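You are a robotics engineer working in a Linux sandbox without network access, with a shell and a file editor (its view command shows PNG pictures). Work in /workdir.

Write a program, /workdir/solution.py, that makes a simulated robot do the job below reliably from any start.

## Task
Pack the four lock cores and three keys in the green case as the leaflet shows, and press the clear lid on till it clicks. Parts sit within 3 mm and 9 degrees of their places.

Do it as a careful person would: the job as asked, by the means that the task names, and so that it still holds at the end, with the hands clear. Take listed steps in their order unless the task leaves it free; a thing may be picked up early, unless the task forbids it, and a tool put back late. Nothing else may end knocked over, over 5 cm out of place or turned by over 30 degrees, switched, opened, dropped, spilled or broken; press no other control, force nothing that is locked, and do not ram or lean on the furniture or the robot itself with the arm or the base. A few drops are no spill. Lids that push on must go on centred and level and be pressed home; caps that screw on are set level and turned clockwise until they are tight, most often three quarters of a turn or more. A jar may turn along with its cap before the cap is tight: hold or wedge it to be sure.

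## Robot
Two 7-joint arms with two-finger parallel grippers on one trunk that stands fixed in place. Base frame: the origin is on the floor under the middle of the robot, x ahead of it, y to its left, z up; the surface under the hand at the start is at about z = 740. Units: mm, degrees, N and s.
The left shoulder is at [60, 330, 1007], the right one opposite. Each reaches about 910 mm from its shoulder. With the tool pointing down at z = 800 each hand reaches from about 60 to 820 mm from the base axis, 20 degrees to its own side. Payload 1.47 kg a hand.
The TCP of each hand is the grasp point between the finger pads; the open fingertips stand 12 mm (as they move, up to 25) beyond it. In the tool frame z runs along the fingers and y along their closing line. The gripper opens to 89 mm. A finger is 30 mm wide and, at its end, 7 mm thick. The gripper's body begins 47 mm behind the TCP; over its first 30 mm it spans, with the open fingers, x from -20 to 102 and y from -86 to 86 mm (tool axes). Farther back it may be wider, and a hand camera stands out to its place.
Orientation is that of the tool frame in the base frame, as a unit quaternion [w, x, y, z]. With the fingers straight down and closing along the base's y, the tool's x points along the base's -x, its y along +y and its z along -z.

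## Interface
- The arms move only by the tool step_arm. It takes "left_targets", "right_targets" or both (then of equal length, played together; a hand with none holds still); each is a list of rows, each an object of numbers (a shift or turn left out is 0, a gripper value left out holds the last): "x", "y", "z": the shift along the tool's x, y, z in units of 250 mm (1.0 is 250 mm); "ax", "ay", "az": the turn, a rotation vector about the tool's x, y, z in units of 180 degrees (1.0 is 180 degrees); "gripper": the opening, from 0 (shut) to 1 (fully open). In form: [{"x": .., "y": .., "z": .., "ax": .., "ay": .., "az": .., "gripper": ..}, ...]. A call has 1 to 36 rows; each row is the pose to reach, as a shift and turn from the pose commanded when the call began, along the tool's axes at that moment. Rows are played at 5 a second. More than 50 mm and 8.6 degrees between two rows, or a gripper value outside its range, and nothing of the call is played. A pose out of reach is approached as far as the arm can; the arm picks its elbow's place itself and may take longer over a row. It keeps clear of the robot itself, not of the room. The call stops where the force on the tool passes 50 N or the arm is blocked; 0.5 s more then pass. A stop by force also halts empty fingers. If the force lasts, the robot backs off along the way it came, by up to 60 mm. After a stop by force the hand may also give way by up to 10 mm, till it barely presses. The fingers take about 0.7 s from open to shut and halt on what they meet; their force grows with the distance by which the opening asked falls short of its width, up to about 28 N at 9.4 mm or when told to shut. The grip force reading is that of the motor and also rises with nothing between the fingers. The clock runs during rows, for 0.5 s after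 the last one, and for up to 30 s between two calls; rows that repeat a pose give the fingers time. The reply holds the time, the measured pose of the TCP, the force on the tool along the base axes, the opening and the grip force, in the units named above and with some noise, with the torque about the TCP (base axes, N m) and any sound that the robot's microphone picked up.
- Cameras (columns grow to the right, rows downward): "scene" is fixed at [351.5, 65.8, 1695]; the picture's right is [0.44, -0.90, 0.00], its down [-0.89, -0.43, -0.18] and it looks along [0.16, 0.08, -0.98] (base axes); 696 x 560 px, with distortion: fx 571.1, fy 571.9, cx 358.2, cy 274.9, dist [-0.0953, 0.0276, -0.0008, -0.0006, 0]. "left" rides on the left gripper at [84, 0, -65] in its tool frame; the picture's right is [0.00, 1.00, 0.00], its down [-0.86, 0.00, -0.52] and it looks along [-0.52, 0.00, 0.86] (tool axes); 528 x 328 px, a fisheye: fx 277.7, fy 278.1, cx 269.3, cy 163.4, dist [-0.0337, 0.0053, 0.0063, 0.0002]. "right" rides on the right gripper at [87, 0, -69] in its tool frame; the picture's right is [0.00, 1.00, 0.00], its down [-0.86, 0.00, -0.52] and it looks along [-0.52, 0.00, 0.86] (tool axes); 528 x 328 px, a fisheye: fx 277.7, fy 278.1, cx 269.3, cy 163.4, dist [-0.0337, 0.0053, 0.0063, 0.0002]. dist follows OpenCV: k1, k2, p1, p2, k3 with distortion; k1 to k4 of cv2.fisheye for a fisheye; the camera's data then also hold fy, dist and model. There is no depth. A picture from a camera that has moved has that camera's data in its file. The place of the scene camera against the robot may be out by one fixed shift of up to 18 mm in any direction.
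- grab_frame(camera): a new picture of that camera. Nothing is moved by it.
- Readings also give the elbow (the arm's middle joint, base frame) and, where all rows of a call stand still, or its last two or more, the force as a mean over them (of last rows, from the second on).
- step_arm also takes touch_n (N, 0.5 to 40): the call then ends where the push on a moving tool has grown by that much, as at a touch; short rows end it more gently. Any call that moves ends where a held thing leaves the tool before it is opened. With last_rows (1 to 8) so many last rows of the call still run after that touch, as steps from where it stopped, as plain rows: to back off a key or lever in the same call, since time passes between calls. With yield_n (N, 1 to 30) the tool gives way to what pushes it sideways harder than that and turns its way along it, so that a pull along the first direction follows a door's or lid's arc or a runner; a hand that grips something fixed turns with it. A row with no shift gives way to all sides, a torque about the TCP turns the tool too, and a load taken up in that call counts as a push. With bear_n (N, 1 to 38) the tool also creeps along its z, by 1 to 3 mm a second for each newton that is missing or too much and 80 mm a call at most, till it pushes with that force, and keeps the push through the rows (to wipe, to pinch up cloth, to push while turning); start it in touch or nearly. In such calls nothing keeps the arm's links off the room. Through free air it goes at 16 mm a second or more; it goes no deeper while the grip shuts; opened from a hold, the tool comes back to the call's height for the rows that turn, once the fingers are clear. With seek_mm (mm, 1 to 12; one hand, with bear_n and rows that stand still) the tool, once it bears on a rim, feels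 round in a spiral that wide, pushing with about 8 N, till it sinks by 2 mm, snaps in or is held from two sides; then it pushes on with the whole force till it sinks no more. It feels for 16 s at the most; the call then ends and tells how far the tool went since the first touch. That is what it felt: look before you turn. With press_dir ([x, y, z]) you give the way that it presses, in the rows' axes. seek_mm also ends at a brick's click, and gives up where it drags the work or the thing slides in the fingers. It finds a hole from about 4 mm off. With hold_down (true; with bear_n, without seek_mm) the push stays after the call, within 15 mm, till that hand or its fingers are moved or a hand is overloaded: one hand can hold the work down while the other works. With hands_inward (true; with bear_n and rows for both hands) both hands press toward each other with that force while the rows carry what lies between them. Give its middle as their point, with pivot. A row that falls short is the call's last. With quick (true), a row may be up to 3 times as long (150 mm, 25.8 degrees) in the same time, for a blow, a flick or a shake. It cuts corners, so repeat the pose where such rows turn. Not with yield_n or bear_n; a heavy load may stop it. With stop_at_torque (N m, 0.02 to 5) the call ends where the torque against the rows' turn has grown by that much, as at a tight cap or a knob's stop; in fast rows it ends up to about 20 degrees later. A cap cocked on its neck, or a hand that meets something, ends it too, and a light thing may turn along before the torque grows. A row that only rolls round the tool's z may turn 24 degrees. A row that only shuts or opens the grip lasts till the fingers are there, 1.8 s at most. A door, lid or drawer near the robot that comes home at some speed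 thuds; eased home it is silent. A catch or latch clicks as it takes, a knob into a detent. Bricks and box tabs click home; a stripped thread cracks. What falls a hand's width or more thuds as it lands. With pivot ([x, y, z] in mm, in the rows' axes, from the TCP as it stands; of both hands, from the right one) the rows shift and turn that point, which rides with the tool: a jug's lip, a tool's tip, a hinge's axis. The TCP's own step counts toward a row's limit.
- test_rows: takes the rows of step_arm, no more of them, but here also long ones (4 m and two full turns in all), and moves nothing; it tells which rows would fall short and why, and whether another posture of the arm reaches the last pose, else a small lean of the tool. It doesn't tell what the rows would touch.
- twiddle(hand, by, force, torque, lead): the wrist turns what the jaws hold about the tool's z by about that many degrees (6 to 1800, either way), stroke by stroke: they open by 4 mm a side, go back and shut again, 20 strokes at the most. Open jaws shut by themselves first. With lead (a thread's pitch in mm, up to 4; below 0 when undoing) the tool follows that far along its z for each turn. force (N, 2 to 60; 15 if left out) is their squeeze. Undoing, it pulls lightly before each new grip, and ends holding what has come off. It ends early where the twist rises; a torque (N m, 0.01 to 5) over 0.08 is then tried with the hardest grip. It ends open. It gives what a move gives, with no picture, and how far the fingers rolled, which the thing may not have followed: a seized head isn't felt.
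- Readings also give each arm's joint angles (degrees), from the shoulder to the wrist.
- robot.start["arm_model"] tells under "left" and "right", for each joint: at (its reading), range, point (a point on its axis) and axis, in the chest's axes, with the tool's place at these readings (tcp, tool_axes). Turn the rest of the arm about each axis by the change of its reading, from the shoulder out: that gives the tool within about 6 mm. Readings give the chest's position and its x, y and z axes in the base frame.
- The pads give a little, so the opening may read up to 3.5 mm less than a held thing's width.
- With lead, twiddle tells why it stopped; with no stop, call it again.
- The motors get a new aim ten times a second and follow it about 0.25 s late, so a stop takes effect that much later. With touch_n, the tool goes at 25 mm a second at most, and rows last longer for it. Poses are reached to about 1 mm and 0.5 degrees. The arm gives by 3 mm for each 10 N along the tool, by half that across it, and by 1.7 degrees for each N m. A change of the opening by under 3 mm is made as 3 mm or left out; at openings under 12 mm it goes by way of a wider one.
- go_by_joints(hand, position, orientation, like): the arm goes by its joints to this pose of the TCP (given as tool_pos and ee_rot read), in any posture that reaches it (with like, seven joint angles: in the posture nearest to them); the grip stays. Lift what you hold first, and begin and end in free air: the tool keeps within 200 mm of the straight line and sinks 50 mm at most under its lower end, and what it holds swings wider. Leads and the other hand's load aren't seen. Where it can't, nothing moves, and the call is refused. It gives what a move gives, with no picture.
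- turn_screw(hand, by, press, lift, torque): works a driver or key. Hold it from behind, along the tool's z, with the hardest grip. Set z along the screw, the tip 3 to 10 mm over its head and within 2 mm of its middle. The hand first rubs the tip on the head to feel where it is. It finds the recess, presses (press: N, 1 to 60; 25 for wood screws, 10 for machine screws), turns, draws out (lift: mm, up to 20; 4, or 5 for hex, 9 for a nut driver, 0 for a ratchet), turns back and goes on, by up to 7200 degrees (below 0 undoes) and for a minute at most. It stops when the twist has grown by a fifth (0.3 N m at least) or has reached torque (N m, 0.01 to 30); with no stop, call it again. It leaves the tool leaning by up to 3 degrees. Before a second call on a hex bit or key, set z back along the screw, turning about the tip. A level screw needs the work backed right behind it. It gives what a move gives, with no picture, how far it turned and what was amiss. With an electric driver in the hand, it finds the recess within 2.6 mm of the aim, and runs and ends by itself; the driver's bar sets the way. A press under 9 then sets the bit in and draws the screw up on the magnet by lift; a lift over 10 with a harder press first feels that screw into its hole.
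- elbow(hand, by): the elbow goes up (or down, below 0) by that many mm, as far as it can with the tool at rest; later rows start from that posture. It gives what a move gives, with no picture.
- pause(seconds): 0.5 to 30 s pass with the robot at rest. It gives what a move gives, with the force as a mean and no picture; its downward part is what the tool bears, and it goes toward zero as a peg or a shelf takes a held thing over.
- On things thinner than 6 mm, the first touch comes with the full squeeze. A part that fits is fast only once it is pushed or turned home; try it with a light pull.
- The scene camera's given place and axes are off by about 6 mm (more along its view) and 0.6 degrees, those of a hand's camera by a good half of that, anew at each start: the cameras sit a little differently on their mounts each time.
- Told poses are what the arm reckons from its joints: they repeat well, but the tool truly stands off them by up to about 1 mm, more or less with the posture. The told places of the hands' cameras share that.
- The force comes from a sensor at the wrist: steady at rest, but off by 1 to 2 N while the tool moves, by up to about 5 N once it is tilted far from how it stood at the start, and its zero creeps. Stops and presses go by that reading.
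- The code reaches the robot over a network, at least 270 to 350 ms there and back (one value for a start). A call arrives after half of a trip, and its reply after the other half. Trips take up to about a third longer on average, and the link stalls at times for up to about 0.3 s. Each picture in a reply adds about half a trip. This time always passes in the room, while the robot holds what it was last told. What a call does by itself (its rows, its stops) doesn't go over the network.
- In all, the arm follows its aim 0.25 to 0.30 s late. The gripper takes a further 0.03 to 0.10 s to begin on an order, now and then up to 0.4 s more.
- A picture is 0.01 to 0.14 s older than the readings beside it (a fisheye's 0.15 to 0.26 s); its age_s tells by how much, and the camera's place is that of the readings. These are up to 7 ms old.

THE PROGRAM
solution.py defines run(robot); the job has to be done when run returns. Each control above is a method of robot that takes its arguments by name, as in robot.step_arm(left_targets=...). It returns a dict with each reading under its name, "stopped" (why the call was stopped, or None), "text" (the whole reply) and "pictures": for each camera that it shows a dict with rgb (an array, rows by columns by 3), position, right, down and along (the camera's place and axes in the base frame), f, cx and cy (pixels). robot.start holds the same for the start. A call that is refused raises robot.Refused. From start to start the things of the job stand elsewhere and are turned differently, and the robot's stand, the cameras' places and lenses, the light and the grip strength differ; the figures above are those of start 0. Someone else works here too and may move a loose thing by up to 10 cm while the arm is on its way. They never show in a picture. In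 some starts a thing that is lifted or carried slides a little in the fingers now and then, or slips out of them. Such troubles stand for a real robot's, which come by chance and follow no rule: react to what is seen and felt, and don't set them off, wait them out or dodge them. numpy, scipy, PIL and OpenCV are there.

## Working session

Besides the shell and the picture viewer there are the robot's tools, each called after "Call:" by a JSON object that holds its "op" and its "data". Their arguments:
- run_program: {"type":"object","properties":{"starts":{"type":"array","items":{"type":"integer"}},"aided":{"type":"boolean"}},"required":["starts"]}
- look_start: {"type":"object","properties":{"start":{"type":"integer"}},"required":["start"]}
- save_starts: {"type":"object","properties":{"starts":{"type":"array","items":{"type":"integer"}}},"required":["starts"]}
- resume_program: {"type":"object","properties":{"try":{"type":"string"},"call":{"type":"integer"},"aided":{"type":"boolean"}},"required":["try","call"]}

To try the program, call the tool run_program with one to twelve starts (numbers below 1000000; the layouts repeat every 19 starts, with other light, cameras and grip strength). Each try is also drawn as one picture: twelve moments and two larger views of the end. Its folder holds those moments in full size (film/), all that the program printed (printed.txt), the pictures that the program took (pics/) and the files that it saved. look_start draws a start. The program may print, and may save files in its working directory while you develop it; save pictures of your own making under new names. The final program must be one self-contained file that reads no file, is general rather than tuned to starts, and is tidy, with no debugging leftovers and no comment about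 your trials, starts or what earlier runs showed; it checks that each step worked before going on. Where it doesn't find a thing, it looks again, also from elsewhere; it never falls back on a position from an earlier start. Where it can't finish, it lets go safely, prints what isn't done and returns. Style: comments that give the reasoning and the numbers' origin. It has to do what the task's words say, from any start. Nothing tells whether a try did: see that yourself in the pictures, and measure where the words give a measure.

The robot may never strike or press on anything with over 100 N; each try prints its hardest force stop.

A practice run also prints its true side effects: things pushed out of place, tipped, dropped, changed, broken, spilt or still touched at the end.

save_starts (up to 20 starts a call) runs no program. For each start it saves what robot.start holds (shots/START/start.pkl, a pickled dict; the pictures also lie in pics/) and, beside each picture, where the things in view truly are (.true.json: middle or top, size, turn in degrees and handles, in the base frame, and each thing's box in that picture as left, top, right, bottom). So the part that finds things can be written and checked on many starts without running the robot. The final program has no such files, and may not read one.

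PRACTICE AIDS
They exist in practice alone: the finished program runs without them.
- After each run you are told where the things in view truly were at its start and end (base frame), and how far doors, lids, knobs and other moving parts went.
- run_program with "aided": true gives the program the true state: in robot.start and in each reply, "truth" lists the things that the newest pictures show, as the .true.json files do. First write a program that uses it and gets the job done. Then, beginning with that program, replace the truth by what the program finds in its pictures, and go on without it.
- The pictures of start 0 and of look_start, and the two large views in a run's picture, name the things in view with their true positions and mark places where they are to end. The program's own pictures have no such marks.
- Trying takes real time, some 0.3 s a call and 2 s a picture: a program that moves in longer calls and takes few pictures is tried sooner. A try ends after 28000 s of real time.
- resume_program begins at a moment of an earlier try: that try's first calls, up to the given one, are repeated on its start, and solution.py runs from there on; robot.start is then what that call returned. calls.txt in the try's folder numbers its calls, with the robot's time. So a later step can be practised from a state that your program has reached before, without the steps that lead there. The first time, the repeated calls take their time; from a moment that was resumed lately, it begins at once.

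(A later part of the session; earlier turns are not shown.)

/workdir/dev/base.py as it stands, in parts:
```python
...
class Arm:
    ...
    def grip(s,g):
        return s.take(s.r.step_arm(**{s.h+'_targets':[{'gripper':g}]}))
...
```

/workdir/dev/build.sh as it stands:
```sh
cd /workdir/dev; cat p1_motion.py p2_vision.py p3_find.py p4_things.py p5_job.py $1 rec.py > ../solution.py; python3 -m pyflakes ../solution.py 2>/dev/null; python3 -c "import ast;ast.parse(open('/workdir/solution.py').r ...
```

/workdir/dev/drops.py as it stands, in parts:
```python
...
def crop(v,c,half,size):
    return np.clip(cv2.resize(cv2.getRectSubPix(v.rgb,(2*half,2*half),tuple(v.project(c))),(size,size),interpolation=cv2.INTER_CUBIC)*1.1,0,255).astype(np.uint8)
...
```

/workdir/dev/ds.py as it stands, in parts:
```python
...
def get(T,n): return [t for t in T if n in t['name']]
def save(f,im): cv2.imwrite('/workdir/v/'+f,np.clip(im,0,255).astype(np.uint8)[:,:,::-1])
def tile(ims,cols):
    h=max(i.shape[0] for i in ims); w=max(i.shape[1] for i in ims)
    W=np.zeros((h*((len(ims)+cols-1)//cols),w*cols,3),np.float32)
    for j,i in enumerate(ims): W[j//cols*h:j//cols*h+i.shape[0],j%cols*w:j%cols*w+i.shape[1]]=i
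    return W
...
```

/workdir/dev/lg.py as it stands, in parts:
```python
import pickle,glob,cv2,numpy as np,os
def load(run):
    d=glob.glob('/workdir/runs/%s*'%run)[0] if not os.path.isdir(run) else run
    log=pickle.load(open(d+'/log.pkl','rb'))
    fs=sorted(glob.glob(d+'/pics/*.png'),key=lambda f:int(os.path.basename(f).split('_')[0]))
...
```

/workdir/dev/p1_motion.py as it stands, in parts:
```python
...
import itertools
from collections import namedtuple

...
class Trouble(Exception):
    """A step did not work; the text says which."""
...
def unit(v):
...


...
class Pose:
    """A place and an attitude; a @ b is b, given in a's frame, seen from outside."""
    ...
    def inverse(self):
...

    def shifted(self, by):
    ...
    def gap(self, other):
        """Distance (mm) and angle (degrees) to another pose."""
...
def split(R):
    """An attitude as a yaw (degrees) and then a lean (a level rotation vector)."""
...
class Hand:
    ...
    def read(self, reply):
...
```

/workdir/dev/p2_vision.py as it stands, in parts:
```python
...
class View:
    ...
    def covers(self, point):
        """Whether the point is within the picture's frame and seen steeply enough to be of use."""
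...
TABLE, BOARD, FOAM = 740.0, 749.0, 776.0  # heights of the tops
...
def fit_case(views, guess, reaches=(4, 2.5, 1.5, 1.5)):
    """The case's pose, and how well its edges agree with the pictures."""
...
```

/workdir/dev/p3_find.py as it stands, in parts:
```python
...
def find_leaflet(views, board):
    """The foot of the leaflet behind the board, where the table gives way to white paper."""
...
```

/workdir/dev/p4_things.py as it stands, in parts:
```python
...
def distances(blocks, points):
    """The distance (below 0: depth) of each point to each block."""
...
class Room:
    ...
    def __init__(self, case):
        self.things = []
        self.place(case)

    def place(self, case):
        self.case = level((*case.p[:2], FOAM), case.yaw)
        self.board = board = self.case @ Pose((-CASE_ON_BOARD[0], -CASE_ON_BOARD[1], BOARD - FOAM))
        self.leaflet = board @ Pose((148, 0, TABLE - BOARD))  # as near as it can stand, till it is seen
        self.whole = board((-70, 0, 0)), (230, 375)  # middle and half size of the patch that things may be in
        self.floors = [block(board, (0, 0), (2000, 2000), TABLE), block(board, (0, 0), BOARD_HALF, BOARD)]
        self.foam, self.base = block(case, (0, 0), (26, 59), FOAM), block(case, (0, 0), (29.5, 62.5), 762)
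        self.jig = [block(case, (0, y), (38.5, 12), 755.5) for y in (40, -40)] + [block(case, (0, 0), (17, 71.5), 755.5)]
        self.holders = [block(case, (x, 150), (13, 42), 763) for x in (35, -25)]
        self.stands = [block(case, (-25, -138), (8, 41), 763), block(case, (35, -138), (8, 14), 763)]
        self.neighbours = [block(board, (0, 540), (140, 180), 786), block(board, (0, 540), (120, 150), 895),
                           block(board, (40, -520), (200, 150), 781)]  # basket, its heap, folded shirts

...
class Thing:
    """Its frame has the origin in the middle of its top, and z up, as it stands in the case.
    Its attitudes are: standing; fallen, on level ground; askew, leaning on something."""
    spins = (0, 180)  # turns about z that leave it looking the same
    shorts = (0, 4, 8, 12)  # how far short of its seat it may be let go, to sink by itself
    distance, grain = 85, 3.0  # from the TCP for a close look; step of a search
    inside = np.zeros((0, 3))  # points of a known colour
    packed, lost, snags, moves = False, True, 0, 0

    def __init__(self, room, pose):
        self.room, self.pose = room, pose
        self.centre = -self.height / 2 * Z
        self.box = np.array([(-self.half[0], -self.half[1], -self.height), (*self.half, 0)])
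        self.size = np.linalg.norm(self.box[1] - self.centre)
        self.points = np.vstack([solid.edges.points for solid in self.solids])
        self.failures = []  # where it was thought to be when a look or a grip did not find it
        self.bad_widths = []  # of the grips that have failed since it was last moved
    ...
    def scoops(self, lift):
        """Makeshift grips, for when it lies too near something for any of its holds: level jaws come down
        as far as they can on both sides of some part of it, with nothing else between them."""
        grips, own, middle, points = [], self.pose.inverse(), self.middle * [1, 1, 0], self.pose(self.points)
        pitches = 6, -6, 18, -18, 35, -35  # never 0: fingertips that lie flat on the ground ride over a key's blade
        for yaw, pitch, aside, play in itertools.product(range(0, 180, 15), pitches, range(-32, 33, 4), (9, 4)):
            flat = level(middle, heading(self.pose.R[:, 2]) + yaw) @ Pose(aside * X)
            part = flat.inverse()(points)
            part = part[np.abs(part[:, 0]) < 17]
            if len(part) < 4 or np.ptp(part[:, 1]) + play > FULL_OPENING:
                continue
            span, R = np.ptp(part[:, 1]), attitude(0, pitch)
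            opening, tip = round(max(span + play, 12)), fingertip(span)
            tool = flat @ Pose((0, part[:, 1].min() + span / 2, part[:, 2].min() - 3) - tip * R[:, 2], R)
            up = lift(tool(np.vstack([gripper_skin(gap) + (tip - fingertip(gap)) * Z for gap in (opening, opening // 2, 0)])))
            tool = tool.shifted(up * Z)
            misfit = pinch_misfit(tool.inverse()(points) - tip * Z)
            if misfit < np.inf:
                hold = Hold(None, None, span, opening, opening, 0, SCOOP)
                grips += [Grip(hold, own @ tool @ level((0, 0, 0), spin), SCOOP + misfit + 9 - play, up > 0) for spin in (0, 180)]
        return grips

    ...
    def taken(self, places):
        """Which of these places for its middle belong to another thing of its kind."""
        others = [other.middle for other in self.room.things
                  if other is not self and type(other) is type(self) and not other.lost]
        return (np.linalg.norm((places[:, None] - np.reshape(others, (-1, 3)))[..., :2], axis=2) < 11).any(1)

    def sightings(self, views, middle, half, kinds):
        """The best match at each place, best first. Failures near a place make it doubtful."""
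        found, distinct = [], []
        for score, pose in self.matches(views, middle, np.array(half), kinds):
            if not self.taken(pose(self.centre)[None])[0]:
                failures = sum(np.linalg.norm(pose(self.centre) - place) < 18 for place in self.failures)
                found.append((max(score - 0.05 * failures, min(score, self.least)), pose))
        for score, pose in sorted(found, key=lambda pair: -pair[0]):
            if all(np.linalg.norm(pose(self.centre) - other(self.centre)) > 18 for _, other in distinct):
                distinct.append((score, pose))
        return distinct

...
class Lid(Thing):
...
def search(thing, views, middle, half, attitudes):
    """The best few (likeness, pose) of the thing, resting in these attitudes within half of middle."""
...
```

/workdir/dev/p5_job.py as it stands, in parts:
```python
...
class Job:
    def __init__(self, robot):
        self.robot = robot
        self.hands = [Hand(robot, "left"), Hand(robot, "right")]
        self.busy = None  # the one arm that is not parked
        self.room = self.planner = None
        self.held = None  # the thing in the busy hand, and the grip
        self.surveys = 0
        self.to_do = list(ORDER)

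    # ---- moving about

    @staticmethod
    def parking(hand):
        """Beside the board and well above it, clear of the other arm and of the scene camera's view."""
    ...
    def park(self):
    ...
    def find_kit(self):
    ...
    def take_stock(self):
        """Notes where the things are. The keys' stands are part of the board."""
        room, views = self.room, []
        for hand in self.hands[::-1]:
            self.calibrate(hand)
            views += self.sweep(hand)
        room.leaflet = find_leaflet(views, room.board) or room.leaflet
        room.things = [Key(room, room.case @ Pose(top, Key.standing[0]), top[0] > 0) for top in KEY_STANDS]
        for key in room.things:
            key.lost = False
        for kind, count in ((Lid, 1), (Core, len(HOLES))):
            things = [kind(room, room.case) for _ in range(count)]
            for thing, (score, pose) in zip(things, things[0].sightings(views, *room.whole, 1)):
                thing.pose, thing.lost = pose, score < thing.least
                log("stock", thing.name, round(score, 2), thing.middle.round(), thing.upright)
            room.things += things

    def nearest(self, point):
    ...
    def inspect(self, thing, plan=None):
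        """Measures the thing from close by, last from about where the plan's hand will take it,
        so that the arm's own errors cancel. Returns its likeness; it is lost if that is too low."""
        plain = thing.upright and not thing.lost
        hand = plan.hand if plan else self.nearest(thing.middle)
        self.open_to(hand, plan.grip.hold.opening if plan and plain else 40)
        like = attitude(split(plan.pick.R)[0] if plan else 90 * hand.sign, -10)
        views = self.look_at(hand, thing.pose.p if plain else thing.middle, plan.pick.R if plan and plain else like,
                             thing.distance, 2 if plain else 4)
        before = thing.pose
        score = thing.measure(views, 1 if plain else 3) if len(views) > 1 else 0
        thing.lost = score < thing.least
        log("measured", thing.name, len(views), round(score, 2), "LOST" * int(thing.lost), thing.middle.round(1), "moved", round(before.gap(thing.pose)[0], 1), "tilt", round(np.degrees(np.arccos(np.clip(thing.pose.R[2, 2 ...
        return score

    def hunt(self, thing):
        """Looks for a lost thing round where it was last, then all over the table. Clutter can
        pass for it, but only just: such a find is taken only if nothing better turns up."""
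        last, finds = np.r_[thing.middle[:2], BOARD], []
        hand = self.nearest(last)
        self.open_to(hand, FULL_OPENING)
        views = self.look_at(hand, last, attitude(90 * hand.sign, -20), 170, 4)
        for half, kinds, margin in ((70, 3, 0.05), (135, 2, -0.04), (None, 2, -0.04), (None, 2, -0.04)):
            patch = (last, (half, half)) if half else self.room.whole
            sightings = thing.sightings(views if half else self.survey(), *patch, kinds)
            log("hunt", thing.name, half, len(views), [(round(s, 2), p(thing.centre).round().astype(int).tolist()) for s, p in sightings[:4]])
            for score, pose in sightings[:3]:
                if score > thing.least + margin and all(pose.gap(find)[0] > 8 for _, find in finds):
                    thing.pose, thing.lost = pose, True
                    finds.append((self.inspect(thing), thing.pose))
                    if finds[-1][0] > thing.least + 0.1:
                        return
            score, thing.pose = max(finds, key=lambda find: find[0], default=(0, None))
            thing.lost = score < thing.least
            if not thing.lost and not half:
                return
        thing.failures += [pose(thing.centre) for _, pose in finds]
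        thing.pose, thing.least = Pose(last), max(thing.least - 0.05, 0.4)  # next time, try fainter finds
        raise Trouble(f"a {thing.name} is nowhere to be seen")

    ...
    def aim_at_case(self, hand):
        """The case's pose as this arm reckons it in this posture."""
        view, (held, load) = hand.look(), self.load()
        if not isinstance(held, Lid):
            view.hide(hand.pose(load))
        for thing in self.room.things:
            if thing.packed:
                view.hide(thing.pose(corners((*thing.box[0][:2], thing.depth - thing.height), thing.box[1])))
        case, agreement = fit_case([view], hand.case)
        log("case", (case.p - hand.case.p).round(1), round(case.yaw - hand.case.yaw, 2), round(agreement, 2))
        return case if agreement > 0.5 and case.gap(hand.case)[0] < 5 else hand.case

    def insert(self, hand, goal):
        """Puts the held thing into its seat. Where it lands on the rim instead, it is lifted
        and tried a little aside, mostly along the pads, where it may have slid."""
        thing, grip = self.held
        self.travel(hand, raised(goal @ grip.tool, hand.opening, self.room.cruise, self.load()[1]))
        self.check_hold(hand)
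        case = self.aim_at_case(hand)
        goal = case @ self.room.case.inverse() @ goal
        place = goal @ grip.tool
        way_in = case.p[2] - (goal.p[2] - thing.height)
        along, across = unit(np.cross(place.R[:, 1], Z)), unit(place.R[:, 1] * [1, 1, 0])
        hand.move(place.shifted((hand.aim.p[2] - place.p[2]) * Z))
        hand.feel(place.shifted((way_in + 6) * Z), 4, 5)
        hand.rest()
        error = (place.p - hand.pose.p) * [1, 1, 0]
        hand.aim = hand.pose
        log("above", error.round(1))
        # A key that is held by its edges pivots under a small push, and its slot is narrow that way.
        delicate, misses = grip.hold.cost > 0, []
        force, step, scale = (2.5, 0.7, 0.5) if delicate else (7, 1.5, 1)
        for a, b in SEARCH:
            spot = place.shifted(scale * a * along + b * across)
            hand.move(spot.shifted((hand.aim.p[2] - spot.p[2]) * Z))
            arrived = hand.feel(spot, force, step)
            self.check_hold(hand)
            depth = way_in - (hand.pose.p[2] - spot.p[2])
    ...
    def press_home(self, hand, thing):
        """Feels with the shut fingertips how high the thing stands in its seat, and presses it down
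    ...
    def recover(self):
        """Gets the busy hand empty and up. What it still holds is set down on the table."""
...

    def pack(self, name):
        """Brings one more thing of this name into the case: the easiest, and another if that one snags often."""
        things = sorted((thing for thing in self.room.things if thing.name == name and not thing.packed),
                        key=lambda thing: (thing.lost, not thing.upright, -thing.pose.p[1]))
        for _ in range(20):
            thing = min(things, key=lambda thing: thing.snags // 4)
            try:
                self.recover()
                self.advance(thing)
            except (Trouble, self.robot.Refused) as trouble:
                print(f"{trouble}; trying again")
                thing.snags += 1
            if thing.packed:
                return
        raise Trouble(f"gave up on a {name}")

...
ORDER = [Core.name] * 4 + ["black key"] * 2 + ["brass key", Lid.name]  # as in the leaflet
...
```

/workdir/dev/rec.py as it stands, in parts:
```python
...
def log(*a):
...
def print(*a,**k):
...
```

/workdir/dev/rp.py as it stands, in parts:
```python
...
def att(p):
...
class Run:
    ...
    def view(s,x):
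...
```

```bash
cd /workdir/dev; cat > t_37.py <<'E'
from rp import *
from drops import crop
def truth_of(r,a):
    case=r.room.case.p*[1,1,0]; homes=np.array([(15,38,779),(15,0,779),(15,-38,779),(-26,-110,773),(-26,-165,773),(34,-137,773)])
    for i in range(a+3,a+30):
        T=[t for t in r.L[i][2].get('truth') or [] if 'black' in t['name'] and np.linalg.norm(homes-(np.array(t['centre'])-case),axis=1).min()>5]
        if T: return T
E2=[('025_start136',842),('025_start142',745),('025_start133',1086),('025_start134',1023),('025_start145',460),('025_start145',854)]
if __name__=='__main__':
  ims=[]
  for run,a in E2:
    r=Run(run); T=truth_of(r,a); print(run,a,[(r.room.case.inverse()(t['centre'])).round().tolist() for t in T])
    c=np.array(T[0]['centre'],float)
    V=[r.view(x) for x in r.shots if a<x['i']<a+330]; V=[v for v in V if v.covers(c)]; V.sort(key=lambda v:np.linalg.norm(v.camera.p-c)); S=[]
    for v in V:
        if all(unit(v.camera.p-c)@unit(w.camera.p-c)<0.95 for w in S) and len(S)<6: S.append(v)
    ims+=[crop(v,c,75,250) for v in S]+[np.zeros((250,250,3),np.uint8)]*(6-len(S))
  save('a.png',tile(ims,6))
E
python3 t_37.py
```

```text
025_start136 842 [[30.0, -0.0, -3.0]]
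025_start142 745 [[-6.0, -82.0, -11.0]]
025_start133 1086 [[-53.0, -88.0, -25.0], [-3.0, -85.0, -25.0]]
025_start134 1023 [[-77.0, -59.0, -22.0], [-27.0, -204.0, -16.0]]
025_start145 460 [[-20.0, -87.0, -24.0]]
025_start145 854 [[-39.0, -71.0, -25.0], [-42.0, -86.0, -22.0]]
```

View /workdir/v/a.png

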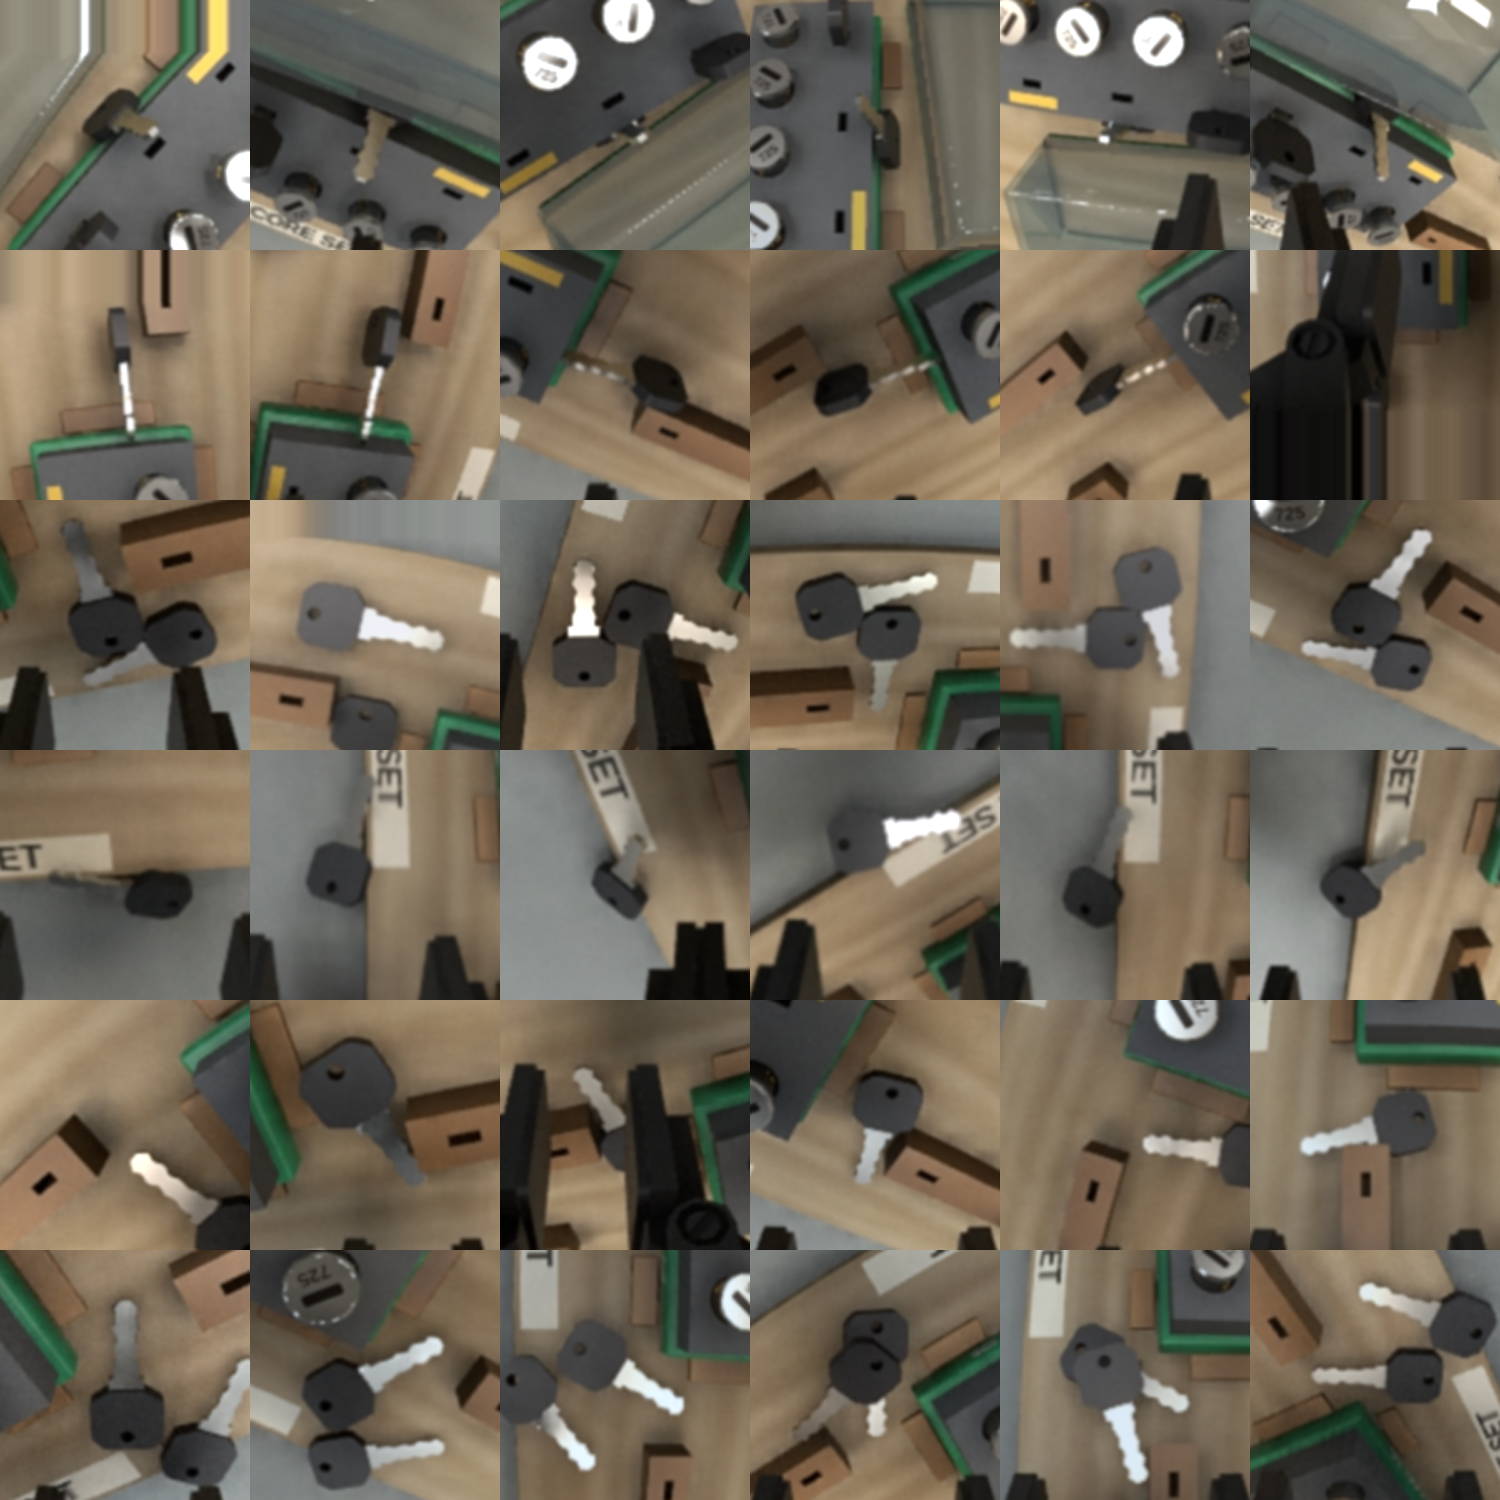

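```bash
cd /workdir/dev; python3 - <<'E'
import lg,numpy as np
L=lg.load('025_start145'); last=None
for i,(n,k,r) in enumerate(L):
    for t in r.get('truth') or []:
        c=np.array(t['centre'])
        if 'matched' in t['name'] and i>400 and abs(c[1]+41)<9 and (last is None or np.abs(c-last).max()>1.5): print(i,c,r['tag'][:5]); last=c
E
awk -F'[][|]' '$2>2380' ../runs/025_start145/log.txt | grep -v "refused\|hunt\|press \[" | cut -c1-150 | tail -42 | awk 'NR<14 || NR>24'; awk -F'[][|]' '$2>460 && $2<700' ../runs/025_start145/log.txt | grep -v "refused\|hunt" | cut -c1-170 | head -18
cat > gs2.py <<'E'
import glob,re,collections
R=collections.defaultdict(list); A=[]
for f in glob.glob('/workdir/runs/02[045]_*/log.txt'):
    ls=[l for l in open(f) if 'ground' not in l and 'refused' not in l]
    for i,l in enumerate(ls):
        m=re.search(r'plan (.*?) (left|right) hold 2 (\d+) ([\d.]+)',l)
        if m and 'lid' not in l and float(m[4])>0 and i+2<len(ls) and ('gripped' in ls[i+1] or 'met some' in ls[i+1]): R[min(int(m[3])//8*8,64)].append('>>' not in ls[i+1]+ls[i+2] or 'BACK' in ls[i+2])
        m=re.search(r'\] case \[.*\] \S+ (\S+)',l)
        if m: A.append(float(m[1]))
print({k:(sum(v),len(v)) for k,v in sorted(R.items())})
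import numpy as np; print(np.percentile(A,[0,2,5,10,25,50]),len(A))
E
python3 gs2.py; grep "\] case" ../runs/025_start136/log.txt | tail -3
```

```text
401 [529. -43. 774.] ['play', 'set_opening', 'recover', 'pack', '_p']
2139 [527. -39. 782.] ['play', 'move', 'rise', 'pick', 'advance']
[2419|3987] felt -0.2 [-0.2 -1.4  0.2] (180, 0, 0)
[2422|3989] plan lid right hold 0 0 58.8  final True cost 3.4 pick (-105, 12, -12) place (-90, 12, -12) goal [ 0.  0. 32.]
[2431|4000] measured lid 2 0.75  [690.1  22.5 772. ] moved 0.9 tilt 0 0
[2432|4000] plan lid right hold 0 0 58.8  final True cost 3.5 pick (-105, 12, -12) place (-90, 12, -12) goal [ 0.  0. 32.]
[2439|4011] gripped 58.9 28.0 [-0.4 -1.9  0.1] off [-0.5 -0.6  0.1]
[2444|4016] case [ 0.7 -0.2  0.2] -1.37 0.74
[2447|4021] above [-0.1 -0.4 -0. ]
[2449|4025] poke 0 0 False 0.6 of 15.0 [-0.4 -1.6  0.4] [ 0.3 -0.3 14.4]
[2452|4029] poke 2 0 False 0.6 of 15.0 [-0.1 -1.3  0.1] [ 0.6  0.3 14.4]
[2455|4033] poke -2 0 False 0.6 of 15.0 [-0.4 -1.9  0.6] [-0.3 -0.2 14.4]
[2458|4038] poke 0 1.5 False 0.5 of 15.0 [-0.3 -1.6  0.6] [-0.2  0.5 14.5]
[2461|4042] poke 0 -1.5 False 2.3 of 15.0 [-0.3 -1.4  0. ] [-0.8  0.3 12.7]
[2464|4046] poke 4 0 False 0.8 of 15.0 [-0.1 -1.7  0.3] [ 0.7 -1.1 14.2]
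[2498|4094] >> the lid did not go into its seat; trying again
[2504|4103] set down [ 0.3 -0.5  2.6] [-0.2 -1.5  0.5] 58.9
[2507|4106] plan lid right hold 1 1 58.8  final True cost 0.8 pick (-90, 0, 0) place (-90, 0, 0) goal [ 0.  0. 32.]
[2515|4117] measured lid 2 0.72  [391.9  89.2 762.9] moved 2.2 tilt 0 0
[2516|4117] plan lid right hold 0 2 58.8  final True cost 1.9 pick (-90, 0, 0) place (-90, 0, 0) goal [ 0.  0. 32.]
[2524|4129] gripped 58.9 27.5 [-0.3 -1.5  0.4] off [-0.3 -0.1 -0.1]
[2529|4135] case [0.2 0.3 0.3] -0.5 0.63
[2532|4141] above [ 0.1 -0.  -0. ]
[2534|4145] poke 0 0 False 1.8 of 15.0 [-0.4 -1.5 -0.3] [-0.5  0.5 13.2]
[2537|4149] poke 2 0 False 2.1 of 15.0 [-0.4 -0.9 -0.3] [-0.2  0.5 12.9]
[2540|4154] poke -2 0 False 0.8 of 15.0 [ 0.1 -1.2  0. ] [ 1.  -0.5 14.2]
[2543|4158] poke 0 1.5 False 0.8 of 15.0 [-0.2 -1.3  0.2] [-0.1  0.2 14.2]
[2546|4163] poke 0 -1.5 True 14.6 of 15.0 [-0.1 -1.7  0.1] [ 0.  -0.5  0.4]
[2553|4173] felt 0.4 [-0.1 -1.3  0.6] (-90, 0, 0)
[2559|4179] ** step_arm None snap
[2562|4183] felt again -0.7
[2565|4188] >> The cores and keys are packed and the lid has clicked.
[2565|4188] real 4170 cpu 805
[499|798] measured black key 4 0.76  [ 519.7 -117.9  751.5] moved 0.7 tilt 90 17
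[500|798] plan black key right hold 2 34 8.6 low final False cost 45.8 pick (167, 6, 6) place (-55, 6, 6) goal [-170.9  131.1  -33.5]
[508|815] ground [ 0.2 -0.2 -0.3] [0.2 0.2 0.3]
[511|818] gripped 7.8 27.7 [-0.2  0.8  2.3] off [0.3 0.1 0.4]
[512|819] ** step_arm stopped in row 3 (right hand): the held thing left the tool; the commanded pose is now the measured one None
[512|819] >> the right arm was stopped on its way (stopped in row 3 (right hand): the held thing left the tool; the commanded pose is now the measured one); trying again
[549|883] measured black key 4 0.77  [ 521.5 -121.8  751.5] moved 1.2 tilt 90 9
[550|883] plan black key right hold 2 34 0  final False cost 48.2 pick (165, 20, -20) place (165, 20, -20) goal [-13.9 -82.8 -24.5]
[560|902] pushed [-19.   5.   0.] [-19.2   5.1   1.3] [ 0.9 -0.7  2.8]
[598|964] measured black key 4 0.77  [ 515.9 -119.7  751.5] moved 0.6 tilt 90 14
[599|964] plan black key right hold 2 40 11.0 low final False cost 52.1 pick (-16, 6, -6) place (175, 6, -6) goal [-171.5   30.9  -33.5]
[607|980] ground [-0.3 -0.  -0.5] [0.2 0.  0. ]
[610|984] gripped 8.1 27.3 [2.5 3.7 0.3] off [ 0.4 -0.1  0.5]
[611|985] ** step_arm stopped in row 4 (right hand): the held thing left the tool; the commanded pose is now the measured one None
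[611|985] >> the right arm was stopped on its way (stopped in row 4 (right hand): the held thing left the tool; the commanded pose is now the measured one); trying again
[648|1047] measured black key 4 0.72  [ 550.9 -116.1  751.5] moved 0.6 tilt 90 11
[649|1047] plan black key right hold 2 26 24.5 low final False cost 42.6 pick (-34, 6, 6) place (160, 6, 6) goal [-170.9  110.9  -33.5]
[657|1063] ground [-0.   0.1 -1. ] [-0.2 -0.1  0.4]
{8: (15, 25), 16: (12, 41), 24: (8, 16), 32: (5, 12), 40: (1, 3), 48: (0, 2), 56: (0, 2), 64: (1, 12)}
[0.     0.1072 0.6205 0.742  0.88   0.94  ] 182
[3169|5706] case [0. 0. 0.] -0.0 0.0
[3264|5851] case [-0.  -2.1 -0.1] -0.01 0.07
[3361|6004] case [0. 0. 0.] -0.0 0.0
```

```bash
cd /workdir/dev; awk -F'[][|]' '$2>2080 && $2<2215' ../runs/025_start145/log.txt | grep -v "refused\|hunt" | cut -c1-190 | head -12
cat > gs3.py <<'E'
import glob,re,sys
for f in sorted(glob.glob('/workdir/runs/%s_*/log.txt'%sys.argv[1])):
    ls=[l for l in open(f) if 'ground' not in l and 'refused' not in l]; out=[]; sc=''
    for i,l in enumerate(ls):
        m=re.search(r'measured .*? [234] ([\d.]+)',l)
        if m and 'LOST' not in l: sc=m[1]
        m=re.search(r'plan (.*?) (left|right) hold 2 (\d+) ([\d.]+)',l)
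        if m and 'lid' not in l and i+2<len(ls) and re.search('gripped|met some|pushed',ls[i+1]):
            r='P' if 'pushed' in ls[i+1] else 'met' if 'met some' in ls[i+1] else 'ok' if not re.search(r'>> [^B]|\*\*',ls[i+2]) else 'slip' if '**' in ls[i+2] else 'miss'
            out.append('%s/%s/%s:%s'%(sc[1:],m[3],m[4].split('.')[0],r))
    print(f[-11:-8],' '.join(out))
E
python3 gs3.py 025
```

```text
[2081|3440] poke 0 0 True 9.1 of 9.0 [ 0.   0.4 -0.5] [-0.1  0.3 -0.1]
[2088|3451] felt -0.8 [-0.1  0.5  0.4] (29, 0, 0)
[2127|3517] measured black key 4 0.67  [532.8 -59.2 778.5] moved 1.2 tilt 90 -12
[2128|3517] plan black key right hold 2 31 8.2 low final False cost 48.6 pick (-177, 6, -6) place (-10, 6, -6) goal [-170.9  131.1  -33.5]
[2135|3533] ground [ 0.3  0.1 -0.8] [-0.3 -1.2  0.4]
[2138|3537] gripped 7.1 27.2 [-0.3 -2.   2.5] off [ 0.4 -0.3  0.8]
[2141|3541] ** step_arm stopped in row 10 (right hand): the held thing left the tool; the commanded pose is now the measured one thud
[2141|3541] >> the right arm was stopped on its way (stopped in row 10 (right hand): the held thing left the tool; the commanded pose is now the measured one); trying again
[2178|3605] measured black key 4 0.75  [488.4  -5.3 751.5] moved 3.4 tilt 90 82
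[2179|3605] plan black key right hold 2 21 48.5 low final False cost 28.8 pick (-173, 6, 6) place (-75, 6, 6) goal [-173.2  121.   -33.5]
[2187|3624] ground [ 0.1  0.7 -2.2] [ 0.  -1.   0.1]
[2190|3628] gripped 48.4 27.6 [ 1.6 -3.   1.9] off [ 0.3 -0.4  1.1]
133 .79/15/24:met .68/25/21:ok .67/22/0:P .68/38/0:P .67/21/48:slip .73/21/0:P .66/13/24:met .71/22/24:met .6/38/24:met .58/45/0:P .52/28/7:ok .58/46/0:P .52/59/48:miss .52/47/48:miss .52/85/0:P .52/75/48:miss .52/87/15:miss .52/95/0:P .52/110/0:P .52/127/0:P
134 .73/16/0:P .68/11/5:miss .67/16/0:P .7/36/23:ok
136 .71/23/0:P .71/23/21:slip .76/16/7:ok .54/24/48:miss .53/36/45:miss .52/110/48:miss
138 .73/16/0:P .67/15/7:ok
142 .77/11/21:ok .6/10/5:slip .54/15/3:miss .53/32/0:P .52/48/0:P .52/16/7:miss .52/22/5:ok
143 .8/19/7:slip .82/23/0:P .79/25/0:P .9/18/21:ok .84/11/21:ok
145 .76/34/8:slip .77/34/0:P .77/40/11:slip .72/26/24:slip .56/18/0:P .75/14/24:met .7/18/0:P .71/28/24:slip .67/27/24:ok .81/12/7:ok .74/16/0:P .74/36/23:ok .63/14/24:ok .67/31/8:slip .75/21/48:ok
148 .87/21/0:P .72/19/7:ok .74/20/0:P
```

```bash
cd /workdir/dev; cp p4_things.py old/p4_c8.py; cp p5_job.py old/p5_c8.py
python3 - <<'E'
s=open('p4_things.py').read()
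def rep(a,b):
    global s
    assert s.count(a)==1,(s.count(a),a)
    s=s.replace(a,b)
rep("            if misfit < np.inf:\n","            if misfit < 32:  # worse ones hardly ever hold\n")
rep('''        """Which of these places for its middle belong to another thing of its kind."""
''','''        """Which of these places for its middle belong to another thing of its kind, or to the board's neighbours."""
''')
rep('''        return (np.linalg.norm((places[:, None] - np.reshape(others, (-1, 3)))[..., :2], axis=2) < 11).any(1)
''','''        apart = np.linalg.norm((places[:, None] - np.reshape(others, (-1, 3)))[..., :2], axis=2)
        return (apart < 11).any(1) | (distances(self.room.neighbours, places * [1, 1, 0]) < 6).any(0)
''')
rep('''        """The best match at each place, best first. Failures near a place make it doubtful."""
''','''        """The best match at each place, best first. Failures near a place make it doubtful,
        but they don't rule out a match that is clearly better than clutter."""
''')
rep('''                found.append((max(score - 0.05 * failures, min(score, self.least)), pose))
''','''                found.append((max(score - 0.05 * failures, self.least * (score > type(self).least + 0.11)), pose))
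''')
rep("    packed, lost, snags, moves = False, True, 0, 0\n","    packed, lost, unsure = False, True, False  # unsure: packed, but there has been a mishap since\n    snags = moves = 0\n")
rep('''        self.things = []
        self.place(case)
''','''        self.things = []
        self.place(case)
        self.leaflet = self.board @ Pose((148, 0, TABLE - BOARD))  # as near as it can stand, till it is seen
''')
rep('''        self.leaflet = board @ Pose((148, 0, TABLE - BOARD))  # as near as it can stand, till it is seen
''','')
open('p4_things.py','w').write(s)

s=open('p5_job.py').read()
rep('''        self.surveys = 0
        self.to_do = list(ORDER)
''','''        self.surveys = 0

    @property
    def to_do(self):
        packed = Counter(thing.name for thing in self.room.things if thing.packed) if self.room else Counter()
        return list((Counter(ORDER) - packed).elements())
''')
rep('''        before = thing.pose
''','')
rep(''' "moved", round(before.gap(thing.pose)[0], 1),''','')
rep('''        error = (place.p - hand.pose.p) * [1, 1, 0]
''','')
rep('''        log("above", error.round(1))
''','')
rep('''                    finds.append((self.inspect(thing), thing.pose))
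''','''                    finds.append((self.inspect(thing), thing.pose))
                    thing.failures += [thing.middle] * thing.lost
''')
rep('''        thing.failures += [pose(thing.centre) for _, pose in finds]
''','')
rep('''        thing.lost = score < thing.least
        log("measured"''','''        thing.lost = bool(score < thing.least)
        log("measured"''')
rep('''        """The case's pose as this arm reckons it in this posture."""
''','''        """How the case stands off its noted pose, as this arm reckons it in this posture."""
''')
rep('''        return case if agreement > 0.5 and case.gap(hand.case)[0] < 5 else hand.case
''','''        if agreement < 0.5:  # the board is loose, and may have been shoved
            guesses = [hand.case.shifted((x, y, 0)) for x in range(-36, 37, 6) for y in range(-36, 37, 6)]
            case, agreement = max((fit_case([view], guess, (6, 3, 1.5)) for guess in guesses), key=lambda fit: fit[1])
            log("case sought", (case.p - hand.case.p).round(1), round(case.yaw - hand.case.yaw, 2), round(agreement, 2))
        if agreement < 0.5:
            case = hand.case
        off, shove = case @ self.room.case.inverse(), case @ hand.case.inverse()
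        if case.gap(hand.case)[0] > 4:
            self.room.place(shove @ self.room.case)
            for arm in self.hands:
                arm.case = shove @ arm.case
            for thing in self.room.things:
                thing.pose = shove @ thing.pose
        return off
''')
rep('''        case = self.aim_at_case(hand)
        goal = case @ self.room.case.inverse() @ goal
        place = goal @ grip.tool
        way_in = case.p[2] - (goal.p[2] - thing.height)
''','''        way_in = FOAM - (goal.p[2] - thing.height)
        goal = self.aim_at_case(hand) @ goal
        place = goal @ grip.tool
''')
a=s.index("    def pack(self, name):"); b=s.index("ORDER = ")
s=s[:a]+'''    def attempt(self, step, thing):
        """One try at a step. After a mishap nothing that is packed can be taken for granted:
        fishing for a dropped key may pull up its neighbours."""
        try:
            self.recover()
            step(thing)
        except (Trouble, self.robot.Refused) as trouble:
            print(f"{trouble}; trying again")
            thing.snags += 1
            for other in self.room.things:
                other.unsure = other.unsure or other.packed

    def confirm(self, thing):
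        thing.packed = self.press_home(self.nearest(thing.middle), thing)
        thing.lost, thing.unsure = not thing.packed, False

    def pack(self, name):
        """Brings one more thing of this name into the case: the easiest, and another if that one snags often."""
        things = sorted((thing for thing in self.room.things if thing.name == name and not thing.packed),
                        key=lambda thing: (thing.lost, not thing.upright, -thing.pose.p[1]))
        for _ in range(24):
            thing = min(things, key=lambda thing: thing.snags // 4)
            self.attempt(self.advance, thing)
            if thing.packed:
                return
        raise Trouble(f"gave up on a {name}")

    def run(self):
        self.find_kit()
        self.take_stock()
        for _ in range(2 * len(ORDER)):
            for thing in self.room.things:
                if self.to_do == [Lid.name] and thing.unsure:
                    self.attempt(self.confirm, thing)
            self.pack(self.to_do[0])
            if not self.to_do:
                return self.park()
        raise Trouble("packed things keep coming out again")


'''+s[b:]
rep('''        room.leaflet = find_leaflet(views, room.board) or room.leaflet
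''','''        room.leaflet = find_leaflet(views, room.board) or room.leaflet
''')
open('p5_job.py','w').write(s)
s=open('p1_motion.py').read()
rep("from collections import namedtuple","from collections import Counter, namedtuple")
open('p1_motion.py','w').write(s)
E
cat > final.sh <<'E'
cd /workdir/dev; cat p1_motion.py p2_vision.py p3_find.py p4_things.py p5_job.py | grep -v '^ *log(' > ../solution.py
python3 -c "import ast;ast.parse(open('/workdir/solution.py').read())"; grep -n "log(\|att(" ../solution.py | grep -v "np.log"; wc -l ../solution.py; awk 'length>120' ../solution.py | wc -l
E
sh final.sh; sh build.sh
cat > t_38.py <<'E'
from rp import *
r=Run('025_start136'); x=[x for x in r.shots if 'aim_at_case' in x['tag']][-1]; v=r.view(x); h=r.hands[x['cam']]; t0=time.time()
guesses=[h.case.shifted((a,b,0)) for a in range(-36,37,6) for b in range(-36,37,6)]
F=sorted((fit_case([v],g,(6,3,1.5)) for g in guesses),key=lambda f:-f[1]); print(time.time()-t0,[((c.p-h.case.p).round(1).tolist(),round(c.yaw-h.case.yaw,1),round(a,2)) for c,a in F[:6]])
E
python3 t_38.py
```

```text
1756 ../solution.py
25
2.0001440048217773 [([35.0, 22.7, 0.3], np.float64(1.5), np.float64(0.75)), ([3.7, 33.2, 0.1], np.float64(-0.8), np.float64(0.68)), ([35.3, 9.7, -0.2], np.float64(1.3), np.float64(0.67)), ([34.8, 31.9, -0.3], np.float64(1.3), np.float64(0.64)), ([34.7, 23.5, 0.1], np.float64(0.7), np.float64(0.62)), ([34.8, 31.2, 0.1], np.float64(1.3), np.float64(0.62))]
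```

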